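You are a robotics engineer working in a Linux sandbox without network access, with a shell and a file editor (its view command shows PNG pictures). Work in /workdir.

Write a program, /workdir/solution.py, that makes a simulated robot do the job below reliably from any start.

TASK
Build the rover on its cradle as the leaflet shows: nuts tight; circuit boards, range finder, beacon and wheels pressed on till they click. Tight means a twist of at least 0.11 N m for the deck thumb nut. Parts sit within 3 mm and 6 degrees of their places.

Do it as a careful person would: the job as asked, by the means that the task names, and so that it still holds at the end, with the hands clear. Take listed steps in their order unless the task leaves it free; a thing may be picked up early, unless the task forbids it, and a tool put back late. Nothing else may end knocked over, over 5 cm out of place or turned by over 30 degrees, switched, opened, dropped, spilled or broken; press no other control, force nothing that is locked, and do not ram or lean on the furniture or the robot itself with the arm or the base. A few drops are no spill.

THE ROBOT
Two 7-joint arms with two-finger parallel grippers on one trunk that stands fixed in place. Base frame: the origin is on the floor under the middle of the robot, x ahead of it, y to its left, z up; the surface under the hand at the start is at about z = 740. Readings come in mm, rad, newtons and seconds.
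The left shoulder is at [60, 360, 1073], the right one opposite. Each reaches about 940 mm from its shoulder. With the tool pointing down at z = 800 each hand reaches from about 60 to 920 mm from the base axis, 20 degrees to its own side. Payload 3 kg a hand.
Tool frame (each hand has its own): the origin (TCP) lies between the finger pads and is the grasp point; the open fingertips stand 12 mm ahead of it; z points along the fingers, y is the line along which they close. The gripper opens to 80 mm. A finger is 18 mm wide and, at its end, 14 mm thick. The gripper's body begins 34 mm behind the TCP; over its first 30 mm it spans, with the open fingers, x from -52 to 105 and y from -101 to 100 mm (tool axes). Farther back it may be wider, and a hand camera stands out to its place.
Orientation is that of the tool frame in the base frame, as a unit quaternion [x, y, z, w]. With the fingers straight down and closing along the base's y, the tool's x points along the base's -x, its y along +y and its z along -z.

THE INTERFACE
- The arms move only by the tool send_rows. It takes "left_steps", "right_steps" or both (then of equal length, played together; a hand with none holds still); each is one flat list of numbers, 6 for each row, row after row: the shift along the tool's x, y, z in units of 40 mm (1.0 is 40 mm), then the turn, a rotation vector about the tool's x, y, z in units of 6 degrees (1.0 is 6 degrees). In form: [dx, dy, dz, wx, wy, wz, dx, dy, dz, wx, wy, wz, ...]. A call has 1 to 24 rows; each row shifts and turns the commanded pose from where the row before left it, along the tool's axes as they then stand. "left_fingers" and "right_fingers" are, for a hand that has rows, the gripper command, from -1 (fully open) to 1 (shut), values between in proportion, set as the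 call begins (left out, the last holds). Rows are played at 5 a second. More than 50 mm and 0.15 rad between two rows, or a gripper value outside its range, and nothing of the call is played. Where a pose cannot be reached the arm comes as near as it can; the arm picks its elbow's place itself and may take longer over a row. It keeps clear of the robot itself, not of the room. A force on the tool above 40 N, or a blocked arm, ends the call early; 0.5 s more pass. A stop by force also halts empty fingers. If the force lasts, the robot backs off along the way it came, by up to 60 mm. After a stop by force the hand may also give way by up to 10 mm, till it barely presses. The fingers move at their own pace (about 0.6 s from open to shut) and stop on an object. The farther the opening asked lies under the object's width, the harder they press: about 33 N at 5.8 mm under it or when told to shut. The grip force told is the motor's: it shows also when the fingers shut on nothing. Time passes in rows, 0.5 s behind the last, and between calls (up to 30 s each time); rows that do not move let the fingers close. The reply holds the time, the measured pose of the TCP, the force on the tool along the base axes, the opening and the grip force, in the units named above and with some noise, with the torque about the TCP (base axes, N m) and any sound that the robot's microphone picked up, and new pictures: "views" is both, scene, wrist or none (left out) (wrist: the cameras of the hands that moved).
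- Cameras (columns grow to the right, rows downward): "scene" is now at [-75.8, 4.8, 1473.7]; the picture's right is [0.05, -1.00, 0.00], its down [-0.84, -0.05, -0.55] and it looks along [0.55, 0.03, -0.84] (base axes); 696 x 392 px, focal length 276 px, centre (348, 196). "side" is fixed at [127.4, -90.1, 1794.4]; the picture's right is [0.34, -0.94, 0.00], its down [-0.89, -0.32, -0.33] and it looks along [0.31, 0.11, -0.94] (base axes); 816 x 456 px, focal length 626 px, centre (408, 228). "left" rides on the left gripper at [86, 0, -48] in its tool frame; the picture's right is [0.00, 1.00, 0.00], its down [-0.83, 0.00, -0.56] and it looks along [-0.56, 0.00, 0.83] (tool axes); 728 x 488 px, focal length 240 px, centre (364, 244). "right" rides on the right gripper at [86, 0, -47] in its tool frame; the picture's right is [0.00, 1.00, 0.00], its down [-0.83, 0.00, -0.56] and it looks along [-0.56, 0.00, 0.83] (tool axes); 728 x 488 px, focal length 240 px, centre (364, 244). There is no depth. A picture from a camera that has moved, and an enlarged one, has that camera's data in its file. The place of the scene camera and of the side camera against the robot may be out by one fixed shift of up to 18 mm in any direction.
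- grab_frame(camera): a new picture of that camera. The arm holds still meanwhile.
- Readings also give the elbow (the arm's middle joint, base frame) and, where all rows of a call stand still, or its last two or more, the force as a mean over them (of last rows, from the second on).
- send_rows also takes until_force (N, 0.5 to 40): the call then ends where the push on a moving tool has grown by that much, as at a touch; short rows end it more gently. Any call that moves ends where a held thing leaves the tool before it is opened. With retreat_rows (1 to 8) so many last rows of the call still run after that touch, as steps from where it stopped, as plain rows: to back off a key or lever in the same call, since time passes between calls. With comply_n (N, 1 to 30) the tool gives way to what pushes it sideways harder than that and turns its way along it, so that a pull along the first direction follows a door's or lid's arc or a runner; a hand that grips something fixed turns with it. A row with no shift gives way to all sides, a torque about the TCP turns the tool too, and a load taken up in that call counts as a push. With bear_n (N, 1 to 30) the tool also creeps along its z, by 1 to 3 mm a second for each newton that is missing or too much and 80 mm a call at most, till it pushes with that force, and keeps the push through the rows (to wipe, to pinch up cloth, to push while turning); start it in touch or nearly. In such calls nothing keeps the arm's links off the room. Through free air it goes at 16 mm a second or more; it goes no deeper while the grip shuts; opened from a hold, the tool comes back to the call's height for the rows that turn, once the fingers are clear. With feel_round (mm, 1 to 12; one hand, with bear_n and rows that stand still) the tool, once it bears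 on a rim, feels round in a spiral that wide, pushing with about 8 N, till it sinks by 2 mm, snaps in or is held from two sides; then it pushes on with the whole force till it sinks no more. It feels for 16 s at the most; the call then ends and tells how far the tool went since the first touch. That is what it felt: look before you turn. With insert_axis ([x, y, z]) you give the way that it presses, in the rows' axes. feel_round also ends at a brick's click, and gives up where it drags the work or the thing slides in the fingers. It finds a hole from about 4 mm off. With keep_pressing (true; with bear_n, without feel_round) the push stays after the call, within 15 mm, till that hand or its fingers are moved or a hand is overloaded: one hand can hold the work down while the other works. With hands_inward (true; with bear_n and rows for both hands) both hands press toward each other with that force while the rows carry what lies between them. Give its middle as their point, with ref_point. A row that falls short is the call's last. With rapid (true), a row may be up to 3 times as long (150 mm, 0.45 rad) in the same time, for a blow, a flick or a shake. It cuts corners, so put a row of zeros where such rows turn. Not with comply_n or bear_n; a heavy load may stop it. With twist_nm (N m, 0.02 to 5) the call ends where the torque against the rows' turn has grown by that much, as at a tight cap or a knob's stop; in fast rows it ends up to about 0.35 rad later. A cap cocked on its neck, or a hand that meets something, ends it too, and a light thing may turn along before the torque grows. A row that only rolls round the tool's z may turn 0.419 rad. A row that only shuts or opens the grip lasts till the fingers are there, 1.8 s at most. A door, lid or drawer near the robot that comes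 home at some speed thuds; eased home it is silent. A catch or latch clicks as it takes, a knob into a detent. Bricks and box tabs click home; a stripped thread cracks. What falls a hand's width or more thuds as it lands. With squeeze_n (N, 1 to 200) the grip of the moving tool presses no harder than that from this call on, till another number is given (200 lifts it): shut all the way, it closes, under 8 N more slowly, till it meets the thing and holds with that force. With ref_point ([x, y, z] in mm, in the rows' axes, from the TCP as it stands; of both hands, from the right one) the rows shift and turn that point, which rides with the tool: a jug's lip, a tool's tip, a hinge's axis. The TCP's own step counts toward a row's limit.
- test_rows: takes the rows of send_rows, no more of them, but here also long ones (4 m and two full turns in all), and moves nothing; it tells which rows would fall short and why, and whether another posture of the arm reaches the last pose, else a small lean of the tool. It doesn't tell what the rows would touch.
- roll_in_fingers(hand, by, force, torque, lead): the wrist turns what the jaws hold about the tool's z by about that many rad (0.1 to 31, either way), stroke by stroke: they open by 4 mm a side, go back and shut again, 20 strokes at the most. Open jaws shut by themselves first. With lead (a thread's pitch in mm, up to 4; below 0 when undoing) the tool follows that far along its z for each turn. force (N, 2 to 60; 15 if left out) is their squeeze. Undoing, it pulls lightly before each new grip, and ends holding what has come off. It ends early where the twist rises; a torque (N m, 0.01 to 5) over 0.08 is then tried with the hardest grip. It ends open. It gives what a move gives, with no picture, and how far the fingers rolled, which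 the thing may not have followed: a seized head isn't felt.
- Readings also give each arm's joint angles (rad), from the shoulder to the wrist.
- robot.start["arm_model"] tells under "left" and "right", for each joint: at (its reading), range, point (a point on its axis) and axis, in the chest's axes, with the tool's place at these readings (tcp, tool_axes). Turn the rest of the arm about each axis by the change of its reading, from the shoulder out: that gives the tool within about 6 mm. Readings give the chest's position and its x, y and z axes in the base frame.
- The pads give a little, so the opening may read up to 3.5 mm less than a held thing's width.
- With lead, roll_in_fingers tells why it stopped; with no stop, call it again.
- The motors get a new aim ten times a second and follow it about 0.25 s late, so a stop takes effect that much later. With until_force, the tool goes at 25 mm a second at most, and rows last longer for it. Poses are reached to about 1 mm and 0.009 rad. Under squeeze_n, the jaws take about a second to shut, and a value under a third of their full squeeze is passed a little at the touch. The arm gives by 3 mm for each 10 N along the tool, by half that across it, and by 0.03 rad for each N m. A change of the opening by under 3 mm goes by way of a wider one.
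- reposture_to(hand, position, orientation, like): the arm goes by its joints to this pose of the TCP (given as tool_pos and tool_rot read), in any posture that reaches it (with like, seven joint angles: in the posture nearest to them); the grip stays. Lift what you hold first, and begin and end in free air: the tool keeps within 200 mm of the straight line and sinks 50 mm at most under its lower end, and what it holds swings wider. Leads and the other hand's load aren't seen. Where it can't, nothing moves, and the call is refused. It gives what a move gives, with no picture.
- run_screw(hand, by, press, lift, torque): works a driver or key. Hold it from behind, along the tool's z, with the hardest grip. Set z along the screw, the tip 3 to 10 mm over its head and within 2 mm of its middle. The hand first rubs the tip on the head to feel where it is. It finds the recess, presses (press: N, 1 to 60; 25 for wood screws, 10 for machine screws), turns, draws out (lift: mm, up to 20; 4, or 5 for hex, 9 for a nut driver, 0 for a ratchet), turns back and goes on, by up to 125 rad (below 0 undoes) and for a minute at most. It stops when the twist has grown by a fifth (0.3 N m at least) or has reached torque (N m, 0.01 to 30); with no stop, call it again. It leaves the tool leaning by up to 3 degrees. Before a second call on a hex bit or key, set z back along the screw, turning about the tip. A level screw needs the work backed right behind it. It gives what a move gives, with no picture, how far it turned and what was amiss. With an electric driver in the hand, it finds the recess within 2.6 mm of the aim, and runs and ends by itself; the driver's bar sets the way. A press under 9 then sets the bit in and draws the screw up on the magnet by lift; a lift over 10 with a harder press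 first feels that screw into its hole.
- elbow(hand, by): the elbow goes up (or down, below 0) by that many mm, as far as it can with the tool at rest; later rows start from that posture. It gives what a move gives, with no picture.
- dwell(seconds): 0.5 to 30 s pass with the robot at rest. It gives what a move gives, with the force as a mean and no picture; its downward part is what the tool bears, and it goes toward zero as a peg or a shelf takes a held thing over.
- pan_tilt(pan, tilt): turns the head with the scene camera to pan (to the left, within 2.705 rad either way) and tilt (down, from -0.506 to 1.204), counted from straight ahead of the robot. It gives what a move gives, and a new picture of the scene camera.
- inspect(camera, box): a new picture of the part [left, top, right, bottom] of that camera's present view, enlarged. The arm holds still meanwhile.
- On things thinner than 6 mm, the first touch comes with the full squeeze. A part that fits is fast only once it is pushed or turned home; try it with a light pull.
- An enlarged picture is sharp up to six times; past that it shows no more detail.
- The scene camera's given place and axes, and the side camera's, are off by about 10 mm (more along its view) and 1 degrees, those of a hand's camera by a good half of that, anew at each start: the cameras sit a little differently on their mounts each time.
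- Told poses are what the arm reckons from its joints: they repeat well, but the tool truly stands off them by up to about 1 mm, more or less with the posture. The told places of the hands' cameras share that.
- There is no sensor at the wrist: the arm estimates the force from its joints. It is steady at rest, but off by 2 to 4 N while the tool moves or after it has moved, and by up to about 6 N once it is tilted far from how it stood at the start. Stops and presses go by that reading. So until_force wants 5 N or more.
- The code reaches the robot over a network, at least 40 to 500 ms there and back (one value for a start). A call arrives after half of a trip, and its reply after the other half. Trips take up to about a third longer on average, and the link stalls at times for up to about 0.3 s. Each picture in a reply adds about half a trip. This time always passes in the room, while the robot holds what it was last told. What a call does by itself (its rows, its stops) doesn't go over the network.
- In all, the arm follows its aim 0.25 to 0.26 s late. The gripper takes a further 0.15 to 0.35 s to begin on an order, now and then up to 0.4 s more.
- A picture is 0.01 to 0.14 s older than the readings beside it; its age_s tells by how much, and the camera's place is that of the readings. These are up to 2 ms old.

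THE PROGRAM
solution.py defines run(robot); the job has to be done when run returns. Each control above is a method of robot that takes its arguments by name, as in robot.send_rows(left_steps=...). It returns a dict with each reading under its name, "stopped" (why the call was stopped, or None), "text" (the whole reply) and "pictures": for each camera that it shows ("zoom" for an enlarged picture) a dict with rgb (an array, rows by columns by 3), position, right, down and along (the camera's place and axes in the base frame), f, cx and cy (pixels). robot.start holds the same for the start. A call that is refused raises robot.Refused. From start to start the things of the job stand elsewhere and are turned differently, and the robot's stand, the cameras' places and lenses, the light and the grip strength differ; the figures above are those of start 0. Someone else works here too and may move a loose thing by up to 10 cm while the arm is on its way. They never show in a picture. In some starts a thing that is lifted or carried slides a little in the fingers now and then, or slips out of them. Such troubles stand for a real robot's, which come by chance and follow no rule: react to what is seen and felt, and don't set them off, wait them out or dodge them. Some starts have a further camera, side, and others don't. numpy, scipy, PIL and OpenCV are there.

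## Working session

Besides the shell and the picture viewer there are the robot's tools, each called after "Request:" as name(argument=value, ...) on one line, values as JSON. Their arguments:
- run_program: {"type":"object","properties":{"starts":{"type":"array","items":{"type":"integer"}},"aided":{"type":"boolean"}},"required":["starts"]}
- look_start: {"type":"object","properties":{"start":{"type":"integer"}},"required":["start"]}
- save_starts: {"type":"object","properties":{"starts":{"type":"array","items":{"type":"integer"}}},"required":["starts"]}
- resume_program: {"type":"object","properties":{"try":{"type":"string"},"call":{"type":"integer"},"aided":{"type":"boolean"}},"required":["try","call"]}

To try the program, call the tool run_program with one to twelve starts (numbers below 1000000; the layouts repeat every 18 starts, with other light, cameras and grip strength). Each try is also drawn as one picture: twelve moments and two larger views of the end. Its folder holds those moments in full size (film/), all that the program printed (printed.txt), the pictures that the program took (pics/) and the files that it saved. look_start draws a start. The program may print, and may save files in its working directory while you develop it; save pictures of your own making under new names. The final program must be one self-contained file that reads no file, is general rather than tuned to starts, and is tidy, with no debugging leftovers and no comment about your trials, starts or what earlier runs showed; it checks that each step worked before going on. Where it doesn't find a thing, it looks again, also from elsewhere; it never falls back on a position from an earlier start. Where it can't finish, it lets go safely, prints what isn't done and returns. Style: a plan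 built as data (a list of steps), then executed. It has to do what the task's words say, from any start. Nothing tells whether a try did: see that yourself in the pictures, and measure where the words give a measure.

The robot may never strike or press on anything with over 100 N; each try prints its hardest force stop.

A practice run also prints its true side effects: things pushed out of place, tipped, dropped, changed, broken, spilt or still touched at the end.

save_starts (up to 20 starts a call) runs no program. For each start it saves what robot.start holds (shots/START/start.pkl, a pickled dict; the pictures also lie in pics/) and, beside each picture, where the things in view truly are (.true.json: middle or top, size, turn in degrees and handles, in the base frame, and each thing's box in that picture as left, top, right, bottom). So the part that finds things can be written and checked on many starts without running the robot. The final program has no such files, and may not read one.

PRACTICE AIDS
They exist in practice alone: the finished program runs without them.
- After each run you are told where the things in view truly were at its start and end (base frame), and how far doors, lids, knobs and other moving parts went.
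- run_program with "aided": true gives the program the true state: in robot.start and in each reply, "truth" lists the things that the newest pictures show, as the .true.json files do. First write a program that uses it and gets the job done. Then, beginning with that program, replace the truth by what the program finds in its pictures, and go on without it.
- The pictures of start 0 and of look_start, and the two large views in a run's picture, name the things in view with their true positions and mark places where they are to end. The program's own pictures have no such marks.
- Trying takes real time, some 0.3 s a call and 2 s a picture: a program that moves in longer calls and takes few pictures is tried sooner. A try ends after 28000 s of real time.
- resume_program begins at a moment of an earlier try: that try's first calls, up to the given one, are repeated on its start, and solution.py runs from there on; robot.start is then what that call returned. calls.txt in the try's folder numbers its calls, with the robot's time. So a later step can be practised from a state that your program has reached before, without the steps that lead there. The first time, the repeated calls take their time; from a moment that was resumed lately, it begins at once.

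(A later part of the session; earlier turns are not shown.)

```bash
cd /workdir && cat src/e_arm.py src/f_plan.py
```

```text
# ----------------------------------------------------------------------------
# The arms
# ----------------------------------------------------------------------------

class Trouble(Exception):
    """A step did not go as it should."""


class Lost(Trouble):
    """A part is not where it was thought to be."""


class Link:
    """The robot, with its latest readings."""

    def __init__(self, robot):
        self.robot, self.readings, self.clicks = robot, dict(robot.start), 0

    def call(self, control, **arguments):
        try:
            reply = getattr(self.robot, control)(**arguments)
        except self.robot.Refused as refusal:
            raise Trouble(f"{control} was refused: {refusal}") from None
        self.readings.update(reply)
        self.clicks += "snap" in str(reply.get("heard"))
        return reply


def pointing_down(place, yaw=0.0, lean=0.0):
    """A tool pose with the fingers down; a lean above zero raises the camera's side."""
    return shift(*place) @ turn(Z, yaw) @ turn(Y, 180 + lean)


class Arm:
    ROW_SHIFT, ROW_TURN = 40.0, np.radians(6)

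    def __init__(self, link, name, side):
        self.link, self.name, self.side = link, name, side
        start = link.readings
        model = start["arm_model"][name]
        chest = frame(start["chest position"], np.array(start["chest axes"]).T)
        self.rest, self.limits = np.array(model["at"]), np.array(model["range"]).T
        self.pivots, self.axes = moved(chest, model["point"]), unit(np.array(model["axis"]) @ chest[:3, :3].T)
        self.flange = chest @ frame(model["tcp"], Rotation.from_matrix(np.array(model["tool_axes"]).T).as_matrix())
        self.lens = start["pictures"][name]
        self.mount, self.light = MOUNT, np.zeros(3)
        self.home = pointing_down((400, 400 * side, 1180), -25 * side)

    def reading(self, what):
        return self.link.readings[f"{self.name}_{what}"]

    @property
    def pose(self):
        return frame(self.reading("tool_pos"), Rotation.from_quat(self.reading("tool_rot")).as_matrix())

    @property
    def joints(self):
        return np.array(self.reading("joint angles"))

    @property
    def opening(self):
        return self.reading("gripper_width")

    def forward(self, joints):
        """For rows of joint angles: the tool poses, and each joint's place and axis."""
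        chain = np.tile(np.eye(4), (len(joints), 1, 1))
        places, axes = [], []
        for pivot, axis, angle in zip(self.pivots, self.axes, (joints - self.rest).T):
            places.append(chain[:, :3, :3] @ pivot + chain[:, :3, 3])
            axes.append(chain[:, :3, :3] @ axis)
            chain[:, :3, :3] = chain[:, :3, :3] @ Rotation.from_rotvec(np.outer(angle, axis)).as_matrix()
            chain[:, :3, 3] = places[-1] - chain[:, :3, :3] @ pivot
        return chain @ self.flange, np.stack(places, 1), np.stack(axes, 1)

    def solve(self, poses, near=None):
        """Joint angles with the elbow up for each tool pose, and a strain (infinite where out of reach)."""
        poses = np.reshape(poses, (-1, 4, 4))
        low, high = self.limits + [[0.1, 0.1, 0.1, 0.4, 0.1, 0.25, 0.1], [-0.1] * 7]
        if near is None:
            joints = np.tile([0, 0.3, 0, 2.0, 0, 0.9, 0], (len(poses), 1))
            outward = poses[:, :3, 3] - 200 * poses[:, :3, 2] - self.pivots[0]
            joints[:, 0] = self.axes[0, 2] * np.arctan2(outward[:, 1], outward[:, 0])
            tools, _, axes = self.forward(joints)
            have, want = tools[:, :3, 1], poses[:, :3, 1]
            roll = np.arctan2((np.cross(have, want) * axes[:, 6]).sum(1), (have * want).sum(1))
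            middle = (low[6] + high[6]) / 2
            joints[:, 6] = (roll - middle + np.pi) % (2 * np.pi) - np.pi + middle
        else:
            joints = np.array(np.broadcast_to(near, (len(poses), 7)))
        for settle in np.arange(20) >= 14:
            tools, places, axes = self.forward(joints)
            miss = np.c_[(poses - tools)[:, :3, 3] / 300,
                         Rotation.from_matrix(poses[:, :3, :3] @ tools[:, :3, :3].transpose(0, 2, 1)).as_rotvec()]
            slopes = np.concatenate([np.cross(axes, tools[:, None, :3, 3] - places) / 300, axes], 2)
            normal, pull = slopes @ slopes.transpose(0, 2, 1) + 1e-3 * np.eye(7), slopes @ miss[..., None]
            normal[:, 2, 2] += 0.01
            pull[:, 2, 0] -= 0.0 if settle else 0.01 * joints[:, 2]
            step = np.linalg.solve(normal, pull)[..., 0]
            joints = np.clip(joints + step / np.maximum(1, 2 * np.abs(step).max(1, keepdims=True)), low, high)
        room = np.minimum(joints - low, high - joints)
        strain = ((1 - room / [0.3, 0.3, 0.3, 0.3, 0.3, 0.4, 0.6]).clip(0) ** 2).sum(1) + joints[:, 2] ** 2 + 0.3 * joints[:, 4] ** 2
        return joints, np.where((np.linalg.norm(miss, axis=1) < 0.004) & (np.abs(joints[:, 2]) < 0.6), strain, np.inf)

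    def swing(self, pose, joints):
        """Goes through free air by the joints."""
        return self.link.call("reposture_to", hand=self.name, position=pose[:3, 3].tolist(), like=joints.tolist(),
                              orientation=Rotation.from_matrix(pose[:3, :3]).as_quat().tolist())

    def rows(self, rows, opening=None, **options):
        if opening is not None:
            options[self.name + "_fingers"] = float(np.clip(1 - opening / 40, -1, 1))
        return self.link.call("send_rows", **{self.name + "_steps": np.ravel(rows).tolist()}, **options)

    def glide(self, pose, stride=25.0, **options):
        """Goes straight to the pose, by so many mm a row at the most."""
        twist = twist_between(self.pose, pose)
        count = int(np.clip(np.ceil(max(np.linalg.norm(twist[:3]) / stride, np.linalg.norm(twist[3:]) / 0.1)), 1, 24))
        axes = [nudged(self.pose, twist * i / count)[:3, :3] for i in range(count)]
        return self.rows([np.r_[twist[:3] @ a / self.ROW_SHIFT, twist[3:] @ a / self.ROW_TURN] / count for a in axes], **options)

    def jaws(self, opening):
        """Sets the opening; a small change goes by way of a wider one, and so takes longer."""
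        change = abs(min(opening, 80) - self.opening)
        if change > 1:
            self.rows(np.zeros((1 if change > 4 else 8, 6)), opening)

    def bear(self, way, force, seconds, **options):
        """Pushes along a direction of the base frame."""
        return self.rows(np.zeros((round(5 * seconds), 6)), bear_n=force, insert_axis=(way @ self.pose[:3, :3]).tolist(), **options)

    def look(self, points=None, rim=0.0):
        """A picture from the hand's camera: all of it, or enlarged to the points and so many mm round them."""
        if points is None:
            picture = self.link.call("grab_frame", camera=self.name)["pictures"][self.name]
        else:
            whole = np.array(self.lens["rgb"].shape[1::-1])
            local = moved(inverse(self.pose @ self.mount), np.reshape(points, (-1, 3)))
            scale = self.lens["f"] / local[:, 2:].clip(10)
            low, high = (end((self.lens["cx"], self.lens["cy"]) + scale * (local[:, :2] + sign * rim), axis=0).clip(0, whole)
                         for end, sign in ((np.min, -1), (np.max, 1)))
            half = whole / 2 * max(((high - low) / whole).max(), 1 / 6)
            middle = np.clip((low + high) / 2, half, whole - half)
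            box = np.round(np.r_[middle - half, middle + half]).astype(int).tolist()
            picture = self.link.call("inspect", camera=self.name, box=box)["pictures"]["zoom"]
        axes = Rotation.from_matrix(np.array([picture[k] for k in ("right", "down", "along")]).T).as_matrix()
        tool = frame(self.reading("tool_pos"), axes @ MOUNT[:3, :3].T)
        return View(picture, tool, self.mount, self.opening)


# ----------------------------------------------------------------------------
# Choosing grips and paths
# ----------------------------------------------------------------------------


def leading_points(shape, fine, coarse, limit):
    """Points on a part of the hand: close together ahead of a limit along the tool, wider apart behind it."""
    ahead, behind = shape.skin(fine), shape.skin(coarse)
    return np.vstack([ahead[ahead[:, 2] > limit], behind[behind[:, 2] <= limit]])


FINGER_POINTS, HAND_POINTS = leading_points(FINGER, 2.5, 5, -2), leading_points(HAND, 9, 22, -85)
PAD = np.array([(x, z) for x in range(-8, 9) for z in np.arange(-4.5, 12) if abs(x) + z < 18.5])
PICK_SPARE, RELEASE_SPARE = 7.0, 5.0
LEANS = range(-100, 101, 5)


def finger_points(*openings):
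    return np.vstack([moved(pose, FINGER_POINTS) for opening in openings for pose in finger_poses(min(opening, 80))])


def raised(tool, by):
    """The tool pose moved upward, as far as that is possible without pushing along the line on which the fingers close."""
    across = tool[..., :3, 1]
    higher = tool.copy()
    higher[..., :3, 3] += by * unit(Z - across * across[..., 2:])
    return higher


class Relief:
    """The heights on the bench, mm by mm, in layers that are widened by ever greater margins."""

    def __init__(self, scene, without=()):
        self.corner, self.size = scene.bench[:2, 3] - (400, 800), np.array([1000, 1600])
        heights, self.layers, widened = np.zeros(self.size, np.float32), {}, 0
        for shape, pose in [(shape, scene.bench) for shape in (ROOM, TABLE, FIXTURES)] + scene.standing(without):
            self.paint(heights, shape, shift(*-self.corner) @ pose)
        for margin in (1, 2, 3, 4, 6, 13):
            heights = cv2.dilate(heights, cv2.getStructuringElement(cv2.MORPH_ELLIPSE, (2 * (margin - widened) + 1,) * 2))
            self.layers[margin], widened = heights, margin

    def paint(self, heights, shape, pose):
        normals = shape.normals @ pose[:3, :3].T
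        planes = np.c_[normals, shape.offsets + normals @ pose[:3, 3]]
        for hull, (a, b) in zip(shape.hulls, shape.spans):
            points = moved(pose, hull)
            cells = points[:, :2].round().astype(np.int32)
            low, high = cells.min(0).clip(0, self.size - 1), cells.max(0).clip(0, self.size - 1) + 1
            x, y = np.ogrid[low[0]:high[0], low[1]:high[1]]
            top = np.full(high - low, points[:, 2].max(), np.float32)
            for nx, ny, nz, offset in planes[a:b][planes[a:b, 2] > 0.1]:
                np.minimum(top, (offset - nx * x - ny * y) / nz, out=top)
            inside = cv2.fillConvexPoly(np.zeros(top.shape, np.uint8), cv2.convexHull((cells - low)[:, ::-1].copy()), 1)
            area = heights[low[0]:high[0], low[1]:high[1]]
            np.maximum(area, top * inside, out=area)

    def headroom(self, points, *margins):
        """For sets of points and each margin: how far the lowest stays above whatever comes that near sideways."""
        i, j = ((points[..., k] - self.corner[k] + 0.5).astype(np.int32).clip(0, self.size[k] - 1) for k in (0, 1))
        cells = i * self.size[1] + j
        return np.array([(points[..., 2] - self.layers[margin].take(cells)).min(-1) for margin in margins])

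    def crowding(self, tools, openings):
        """How tightly the hand sits among things at each tool pose; infinite where it would touch."""
        close, *wider = self.headroom(carried(tools, finger_points(*openings)), 1, 2, 3, 4, 6)
        hand, easy, roomy = self.headroom(carried(tools, HAND_POINTS), 3, 6, 13)
        cost = 0.3 * (2 - close).clip(0) + np.dot([0.8, 0.5, 0.4, 0.3], np.less(wider, 0.6)) + 0.2 * (6 - easy).clip(0, 10) + 0.4 * (roomy < 10)
        return np.where((close > 0.6) & (hand > 2), cost, np.inf)

    def clearance(self, arm, start, end, load):
        """The least headroom of the hand and its load at each stage of a move from joint angles to joint angles."""
        tools = arm.forward(np.linspace(start, end, 8 + int(25 * np.abs(end - start).max())))[0]
        tools[:, :3, 3] += (arm.pose - arm.forward(arm.joints[None])[0][0])[:3, 3]
        return self.headroom(carried(tools, np.vstack([HAND_POINTS[::2], finger_points(arm.opening)[::6], load])), 13)[0]


class Move:
    """A way to carry a part: the arm, the tool's pose on the part, and the part's pose and the joints at both ends."""

    def __init__(self, arm, grip, width, poses, joints):
        self.arm, self.grip, self.taken, self.width, self.direct = arm, grip, grip, width, False
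        (self.start, self.goal), (self.start_joints, self.goal_joints) = poses, joints

    @property
    def part(self):
        return self.arm.pose @ inverse(self.grip)

    def gripping(self):
        return -5 < self.arm.opening - self.width < 2.5

    def close_on(self, pose):
        """Notes the grip on a part at this pose; the closing fingers centre the part and turn it square to themselves."""
        part, middle = inverse(self.arm.pose) @ pose, moved(self.grip, (0, 0, 8))
        square = nudged(part, twist_between(part, inverse(self.grip)) * [0, 0, 0, 1, 0, 1])
        square[:3, 3] += moved(part, middle) * [1, 0, 1] - moved(square, middle)
        self.start, self.grip, self.taken = pose, inverse(square), inverse(square)


def slant(tools):
    """The cost of tool poses that do not point straight down."""
    lean, roll = np.degrees(np.arccos(-tools[..., 2, 2].clip(-1, 1))), np.abs(tools[..., 2, 1])
    return np.where((lean < 56) & (roll < 0.55), lean / 40 + lean.clip(0, 4) / 30 + 2 * roll, np.inf)


def grip_holds(shape, grip, width):
    """Whether both pads bear on a stretch of the part while the rest of the hand stays off it."""
    hand = moved(grip, HAND_POINTS)
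    hand = hand[np.linalg.norm(hand - shape.middle, axis=1) < shape.radius + 4]
    pads = [moved(grip, np.insert(PAD, 1, side * (width / 2 - 1.5), axis=1)) for side in SIDES]
    return (shape.distance(hand).min(initial=9) > 3 and shape.distance(moved(grip, finger_points(width + 1.6))).min() > 0
            and all((shape.distance(pad) < 0).sum() >= 12 for pad in pads))


def stances(arms, relief, tools, widths, spare):
    """For each arm: the cost of each tool pose (by grip and spin) and the joint angles there."""
    costs = slant(tools)
    costs[costs > costs.min(1, keepdims=True) + 0.6] = np.inf
    for cost, poses, width in zip(costs, tools, widths):
        some = np.isfinite(cost)
        cost[some] += relief.crowding(poses[some], (width, width + spare))
    for arm in arms:
        wrists = tools[..., :3, 3] - 200 * tools[..., :3, 2] - arm.pivots[0]
        some = np.isfinite(costs) & (np.linalg.norm(wrists, axis=-1) < 830)
        total, joints = np.full(costs.shape, np.inf), np.zeros(costs.shape + (7,))
        if some.any():
            joints[some], strain = arm.solve(tools[some])
            total[some] = costs[some] + strain + 0.5 * arm.solve(raised(tools[some], 60), joints[some])[1]
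        yield total + (-arm.side * tools[..., 1, 3] / 250).clip(0) ** 2, joints


def choose_move(arms, relief, thing, goals, leans, dislike=0.0):
    """The easiest way to bring the thing to one of the goal poses, or None; each goal may come with a cost."""
    kind = thing.kind
    starts = thing.pose @ kind.spins
    extra, grips, widths = map(np.array, zip(*[
        (0.08 * abs(depth - depths[0]) + 0.15 * (width != kind.holds[0][1]), hold @ flip @ turn(Y, 180 + lean) @ shift(z=-depth), width)
        for hold, width, depths in kind.holds for flip, lean, depth in itertools.product((UPRIGHT, HALF_TURN), leans, depths)]))
    takes, leaves = starts @ grips[:, None], goals @ grips[:, None]
    least = extra + slant(takes).min(1) + slant(leaves).min(1)
    order, best, move = list(np.argsort(least)), np.inf, None
    while order and least[order[0]] + 0.8 < best:
        batch, order = [g for g in order[:8] if least[g] < np.inf and grip_holds(kind.shape, grips[g], widths[g])], order[8:]
        for arm, (taking, first) in zip(arms, stances(arms, relief, takes[batch], widths[batch], PICK_SPARE)):
            taking += extra[batch, None] + 0.4 * np.abs(first - arm.joints).max(-1).clip(0, 1)
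            hopeful = taking.min(1) < best
            chosen, taking, first = np.array(batch, int)[hopeful], taking[hopeful], first[hopeful]
            (leaving, last), = stances([arm], relief, leaves[chosen], widths[chosen], RELEASE_SPARE)
            total = taking[..., None] + (leaving + dislike)[:, None] + 0.08 * np.abs(first[:, :, None, 6] - last[:, None, :, 6])
            if total.min(initial=np.inf) < best:
                g, i, j = np.unravel_index(total.argmin(), total.shape)
                best = total[g, i, j]
                move = Move(arm, grips[chosen[g]], widths[chosen[g]], (starts[i], goals[j]), (first[g, i], last[g, j]))
    return move


def free_spots(relief, scene, thing, arm):
    """Empty places on the board, well apart, each with a cost for tall neighbours and for being awkward to the arm."""
    spots = moved(scene.bench, np.insert(lattice(np.arange(-180, 101, 10), np.arange(-320, 321, 10)), 2, BOARD_TOP, axis=2))
    spots = spots[scene.past_board(spots) < -thing.shape.radius - 10]
    cells = tuple((spots[:, :2] - relief.corner).astype(int).T)
    room, elbow_room = (cv2.distanceTransform((relief.layers[1] < spots[0, 2] + height).astype(np.uint8), cv2.DIST_L2, 5)[cells]
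                        for height in (1, 27))
    costs = (((np.linalg.norm(spots[:, :2] - arm.pivots[0, :2], axis=1) - 520) / 200) ** 2
             + (130 - elbow_room).clip(0) / 40 + (thing.shape.radius + 40 - room).clip(0) / 20)
    chosen = []
    for i in np.argsort(costs):
        if room[i] > thing.shape.radius + 15 and all(np.linalg.norm(spots[i] - spots[j]) > 90 for j in chosen):
            chosen.append(i)
    return spots[chosen[:8]], costs[chosen[:8]]
```

```bash
cd /workdir && cat src/d_find.py
```

```text
# ----------------------------------------------------------------------------
# Finding things
# ----------------------------------------------------------------------------

UPRIGHT, HALF_TURN, UPSIDE_DOWN = np.eye(4), turn(Z, 180), turn(X, 180)
ANY, HALF, ONE = range(0, 360, 15), range(0, 180, 15), [0]


class Kind:
    """A sort of part.

    lies: the ways it may rest, each with the headings to try. twin: a turn that is easily mistaken, and mark: points
    that are darker than their twins. holds: where it may be gripped, as (frame with the fingers closing along y and
    coming down its z, width, how far the TCP may stay above it). spins: the turns that leave it the same. slack: from
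    how many degrees it rocks back into a lie when it is let go.
    """

    def __init__(self, name, count, shape, colour, lies, holds=(), spins=(UPRIGHT,), twin=None, mark=None, slack=0, least_merit=0.22):
        self.name, self.count, self.shape, self.colour = name, count, shape, MATERIALS.index(colour)
        self.holds, self.spins, self.twin, self.mark = holds, np.array(spins), twin, mark
        self.slack, self.least_merit = slack, least_merit
        self.lies = [[self.resting(turn(Z, yaw) @ lie) for yaw in yaws] for lie, yaws in lies]
        telling = np.vstack([rings.reshape(-1, 3) for material, rings in shape.solids if material == colour])
        self.spot_centre = (telling.min(0) + telling.max(0)) / 2
        self.spot_radius = np.prod(np.sort(np.ptp(telling, axis=0))[1:]) ** 0.5 / 2
        self.round, self.skin = len(spins) > 2, shape.skin(6.0)

    def resting(self, lie):
        return shift(z=-moved(lie, self.shape.corners)[:, 2].min()) @ lie

    def aligned(self, pose, model):
        """The same placing, spun to be most like the model pose."""
        poses = pose @ self.spins
        pose = poses[(poses[:, :3, :3] * model[:3, :3]).sum((1, 2)).argmax()]
        if self.round:
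            pose = pose @ turn(Z, np.degrees(twist_between(pose, model)[3:] @ pose[:3, 2]))
        return pose


ROUND = [turn(Z, yaw) for yaw in ANY]
ACROSS = turn(Z, 90)
FRAME = Kind("chassis", 1, CHASSIS, "black", [(UPRIGHT, range(-30, 31, 10))])
KINDS = {kind.name: kind for kind in (
    Kind("deck", 1, DECK, "orange", [(UPRIGHT, range(0, 180, 10))], twin=HALF_TURN,
         holds=[(shift(z=8), 36, [8.6]), (shift(z=8) @ ACROSS, 48, [8.6])]),
    Kind("wheel", 2, WHEEL, "black", [(turn(X, 90), HALF), (UPRIGHT, ONE)], spins=ROUND,
         holds=[(shift(z=4) @ turn(Y, 90), 59, [3])]),
    Kind("shield", 1, SHIELD, "red", [(UPRIGHT, ANY)], holds=[(shift(z=12), 54, [7.6, 10.5, 12.5]), (shift(z=7) @ ACROSS, 62, [7.5, 10])]),
    Kind("battery", 1, BATTERY, "blue", [(UPRIGHT, HALF)], twin=HALF_TURN,
         mark=np.insert(lattice(np.arange(4, 8.1), np.arange(-14, 14.1, 0.5)), 2, 19, axis=2),
         holds=[(shift(z=12) @ ACROSS, 38, [8.5, 11]), (shift(z=12), 70, [8.5, 11])]),
    Kind("controller", 1, CONTROLLER, "blue", [(UPRIGHT, ANY)], twin=HALF_TURN,
         holds=[(shift(-3, 0, 6), 56, [8.2, 10.5]), (shift(z=6) @ ACROSS, 70, [8.2, 10.5])]),
    Kind("motor", 2, MOTOR, "yellow", [(turn(X, roll), ANY) for roll in (0, 90, 180)],
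         holds=[(side @ shift(5, 0, 2), 19, [8.4, 11]) for side in (UPRIGHT, UPSIDE_DOWN)]
         + [(side @ ACROSS, 63.6, [6]) for side in (UPRIGHT, UPSIDE_DOWN)]),
    Kind("beacon", 1, BEACON, "green", [(UPRIGHT, ONE), (turn(Y, 93), ANY)], spins=ROUND, holds=[(shift(z=10), 22, [8, 11])]),
    Kind("finder", 1, FINDER, "blue", [(turn(Y, pitch), ANY) for pitch in (0, 90, -85)],
         holds=[(shift(-1.5, 0, 29) @ ACROSS, 19, [2, 8]), (shift(6, 0, 26), 48, [3, 9, 16]), (shift(-5, 0, 29), 42, [8, 12, 14])]),
    Kind("nut", 4, NUT, "black", [(UPRIGHT, ONE), (UPSIDE_DOWN, ONE), (turn(Y, 90), range(0, 360, 30))], spins=ROUND,
         holds=[(shift(z=7.5), 19, [7.5, 10.5, 12.5]), (shift(z=6) @ turn(X, 90), 12, [6, 9])], slack=18, least_merit=0.35),
    Kind("spacer", 4, SPACER, "white", [(UPRIGHT, ONE), (turn(Y, 90), HALF)], spins=ROUND + [UPSIDE_DOWN @ spin for spin in ROUND],
         holds=[(UPRIGHT, 11, [11, 8.6, 13, 17]), (turn(X, 90), 22, [8.6])], least_merit=0.33))}


def stencil(view, shape, pose, pixels):
    """Weights by pixel and material that reward the shape's colours inside its outline and punish them round it."""
    material = shape.looks(view.cast(shape, pose, pixels.reshape(-1, 2))[1], pose).reshape(pixels.shape[:2])
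    inside = material[..., None] == np.arange(len(MATERIALS))
    areas = inside.sum((0, 1))
    shares = np.sqrt(areas) / max(np.sqrt(areas).sum(), 1)
    ring = cv2.dilate((material >= 0).astype(np.uint8), np.ones((5, 5), np.uint8)) & (material < 0)
    return (inside * shares / areas.clip(1) - ring[..., None] * shares / max(ring.sum(), 1)).astype(np.float32)


def evidence(view, pixels, covered):
    """Above zero where the pixels look like each material; zero where nothing can be told."""
    known = view.inside(pixels) & (sample(covered, pixels) == 0)
    return (view.likeness(pixels) - 0.4).astype(np.float32) * known[..., None]


def patch(view, shape, pose, rim=0):
    """A square lattice of pixels that takes in the shape."""
    steps = np.arange(-14 - rim, 15 + rim) * shape.radius / view.pixel_size(moved(pose, shape.middle)) / 12
    return view.project(moved(pose, shape.middle)) + lattice(steps, steps)


def colour_match(view, shape, pose, covered):
    pixels = patch(view, shape, pose)
    return (stencil(view, shape, pose, pixels) * evidence(view, pixels, covered)).sum()


def rated(view, shape, fitted, covered):
    """A fit's merit, by its edges and its colours, and its pose."""
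    pose, support = fitted
    return support * colour_match(view, shape, pose, covered).clip(0) ** 0.5, pose


def spots(view, kind, ground, covered):
    """The pixels at which the kind's colour gathers in a spot of its size; ground is an even lattice of points."""
    pixels = view.project(ground)
    seen = view.inside(pixels)
    if not seen.any():
        return []
    window = np.ix_(seen.any(1), seen.any(0))
    pixels, blur = pixels[window], 0.6 * kind.spot_radius / np.linalg.norm(ground[0, 1] - ground[0, 0])
    colour = view.likeness(pixels, kind.colour) * seen[window] * (sample(covered, pixels) == 0)
    near, far = (cv2.GaussianBlur(colour, (0, 0), blur * k, borderType=cv2.BORDER_CONSTANT) for k in (1, 2))
    height = near - far
    peaks = np.argwhere((height > 0.04) & (height == cv2.dilate(height, np.ones((int(blur) * 2 + 1,) * 2, np.uint8))))
    return [pixels[i, j] for i, j in sorted(peaks, key=lambda at: -height[tuple(at)])[:kind.count + 4]]


def slid(view, shape, pose, covered, steps=8):
    """The pose shifted level to where the colours suit it best, with that score."""
    pixels = patch(view, shape, pose, steps)
    weights, seen = stencil(view, shape, pose, pixels[steps:-steps, steps:-steps]), evidence(view, pixels, covered)
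    scores = sum(cv2.matchTemplate(seen[..., m], weights[..., m], cv2.TM_CCORR) for m in {0, *weights.nonzero()[2]})
    i, j = np.unravel_index(scores.argmax(), scores.shape)
    here, there = view.at_height(pixels[[steps + 14, i + 14], [steps + 14, j + 14]], moved(pose, shape.middle)[2])
    return scores[i, j], shift(*(there - here)) @ pose


def search(view, kind, ground, floor, leeway):
    """Where things of a kind are in the view, as a list of (merit, pose).

    floor gives the height of the surface under a point, and leeway how far a pose may stray from lying flat on it.
    """
    covered, shape, found = view.covered(), kind.shape, []
    for pixel in spots(view, kind, ground, covered):
        options = []
        for lies in kind.lies:
            scored = []
            for lie in lies:
                spot = moved(lie, kind.spot_centre)
                level = floor(view.at_height(pixel, floor(ground.mean((0, 1))) + spot[2]))
                scored.append(slid(view, shape, shift(*(view.at_height(pixel, level + spot[2]) - spot)) @ lie, covered))
            options += sorted(scored, key=lambda option: -option[0])[:2]
        least = max(0.1, 0.7 * max(score for score, _ in options))
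        poses = [pose for score, pose in options if score > least]
        fits = [rated(view, shape, fit([(view, shape)], pose, leeway(shape, pose), 2 + shape.radius / 10), covered)
                for pose in poses + [pose @ kind.twin for pose in poses[:1] if kind.twin is not None]]
        if fits:
            merit, pose = max(fits, key=lambda option: option[0])
            if kind.mark is not None:
                pose = min(pose, pose @ kind.twin, key=lambda way: sample(view.tones, view.project(moved(way, kind.mark))).mean())
            found.append((merit, pose))
    return found


def settled(kind, pose):
    """The pose without a tilt that is too slight to be real; a round part is spun to have its y axis level."""
    if tilt(pose) < (5 if kind.round else 2):
        axis = Z * np.sign(pose[2, 2])
        across = unit(np.cross(axis, pose[:3, 0]))
    elif kind.round:
        axis = pose[:3, 2]
        across = unit(np.cross(Z, axis))
    else:
        return pose
    return frame(pose[:3, 3], np.c_[np.cross(across, axis), across, axis])


class Thing:
    """A part at its latest known pose."""

    def __init__(self, kind, pose):
        self.kind, self.shape, self.pose = kind, kind.shape, pose

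    @property
    def centre(self):
        return moved(self.pose, self.shape.middle)

    @property
    def corners(self):
        return moved(self.pose, self.shape.corners)


class Scene:
    """The bench, the rover's parts by name, and the loose parts, as far as they are known."""

    def __init__(self, chassis):
        self.bench, self.leaflet = chassis, chassis @ shift(305, -15, MAT_TOP)
        self.rover, self.loose = {"chassis": Thing(FRAME, chassis)}, []

    def ground(self, step=2.0, near=None, within=0.0):
        """A lattice of points just over the table: all of it, or round a point."""
        low, high = np.array([(-255.0, -680.0), (200.0, 630.0)])
        if near is not None:
            low, high = np.clip(moved(inverse(self.bench), near)[:2] + [[-within], [within]], low, high)
        xs, ys = (np.arange(a, b + 2 * step, step) for a, b in zip(low, high))
        return moved(self.bench, np.insert(lattice(xs, ys), 2, BOARD_TOP + 10, axis=2))

    def past_board(self, point):
        """How far the point lies outside the board's outline (below zero: inside)."""
        return (np.abs(moved(inverse(self.bench), point)[..., :2] + (40, 0)) - (160, 340)).max(-1)

    def floor(self, point):
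        return self.bench[2, 3] + (BOARD_TOP if self.past_board(point) < 0 else MAT_TOP)

    def leeway(self, shape, pose):
        """Small parts lie flat, unless at the board's edge; large ones may lean on anything."""
        flat = shape.radius < 20 and abs(self.past_board(moved(pose, shape.middle))) > 14
        return doubt(6, 0.7, 3, 10) if flat else doubt(6, 4, 8, 10)

    def settle(self, thing):
        """Corrects a loose thing's pose for what must be so: it lies on the table, neither in it nor just over it."""
        thing.pose = settled(thing.kind, thing.pose)
        points = moved(thing.pose, thing.kind.skin)
        drop = (points[:, 2] - self.bench[2, 3] - np.where(self.past_board(points) < -3, BOARD_TOP, MAT_TOP)).min()
        if drop < 2.5:
            thing.pose = shift(z=-max(drop, -4)) @ thing.pose

    def standing(self, without=()):
        """What stands about, as (shape, pose)."""
        return [(CLOTHS, self.bench), (LEAFLET, self.leaflet)] + [
            (thing.shape, thing.pose) for thing in [*self.rover.values(), *self.loose] if thing not in without]

    def spot(self, views, kind, ground, without=()):
        """The likely things of a kind in the views, other than the known ones, best first, as (merit, pose)."""
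        found, new = [], []
        for view in views:
            view.hiders = view.hand + self.standing(without) + [(LABEL, self.bench)] * (kind.colour == WHITE)
            found += search(view, kind, ground, self.floor, self.leeway)
        for merit, pose in sorted(found, key=lambda option: -option[0]):
            centre = moved(pose, kind.shape.middle)
            if merit > kind.least_merit and moved(inverse(self.bench), centre)[0] > -240 and all(
                    np.linalg.norm(centre - moved(other, kind.shape.middle)) > 0.8 * kind.shape.radius for _, other in new):
                new.append((merit, pose))
        return new

    def refit(self, views, thing, covariance, reach, expected=None):
        """Draws a thing's pose to the views, and gives the share of its edges that they bear out."""
        for view in views:
            view.hiders = view.hand + self.standing([thing])
        thing.pose, support = best_fit([(view, thing.shape) for view in views], thing.pose, covariance, reach, expected)
        return support

    def refit_rover(self, views, covariance, reach):
        """Draws the rover to the views as one piece, if they show it well enough."""
        parts, old = list(self.rover.values()), self.rover["chassis"].pose
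        whole = Shape([solid for part in parts for solid in placed(inverse(old) @ part.pose, part.shape.solids)])
        for view in views:
            view.hiders = view.hand + self.standing(parts)
        new, support = fit([(view, whole) for view in views], old, covariance, reach, self.bench)
        if support > 0.25:
            for part in parts:
                part.pose = new @ inverse(old) @ part.pose
            self.bench = shift(z=0.7 * (self.bench - new)[2, 3]) @ settled(FRAME, new)
        return support
```

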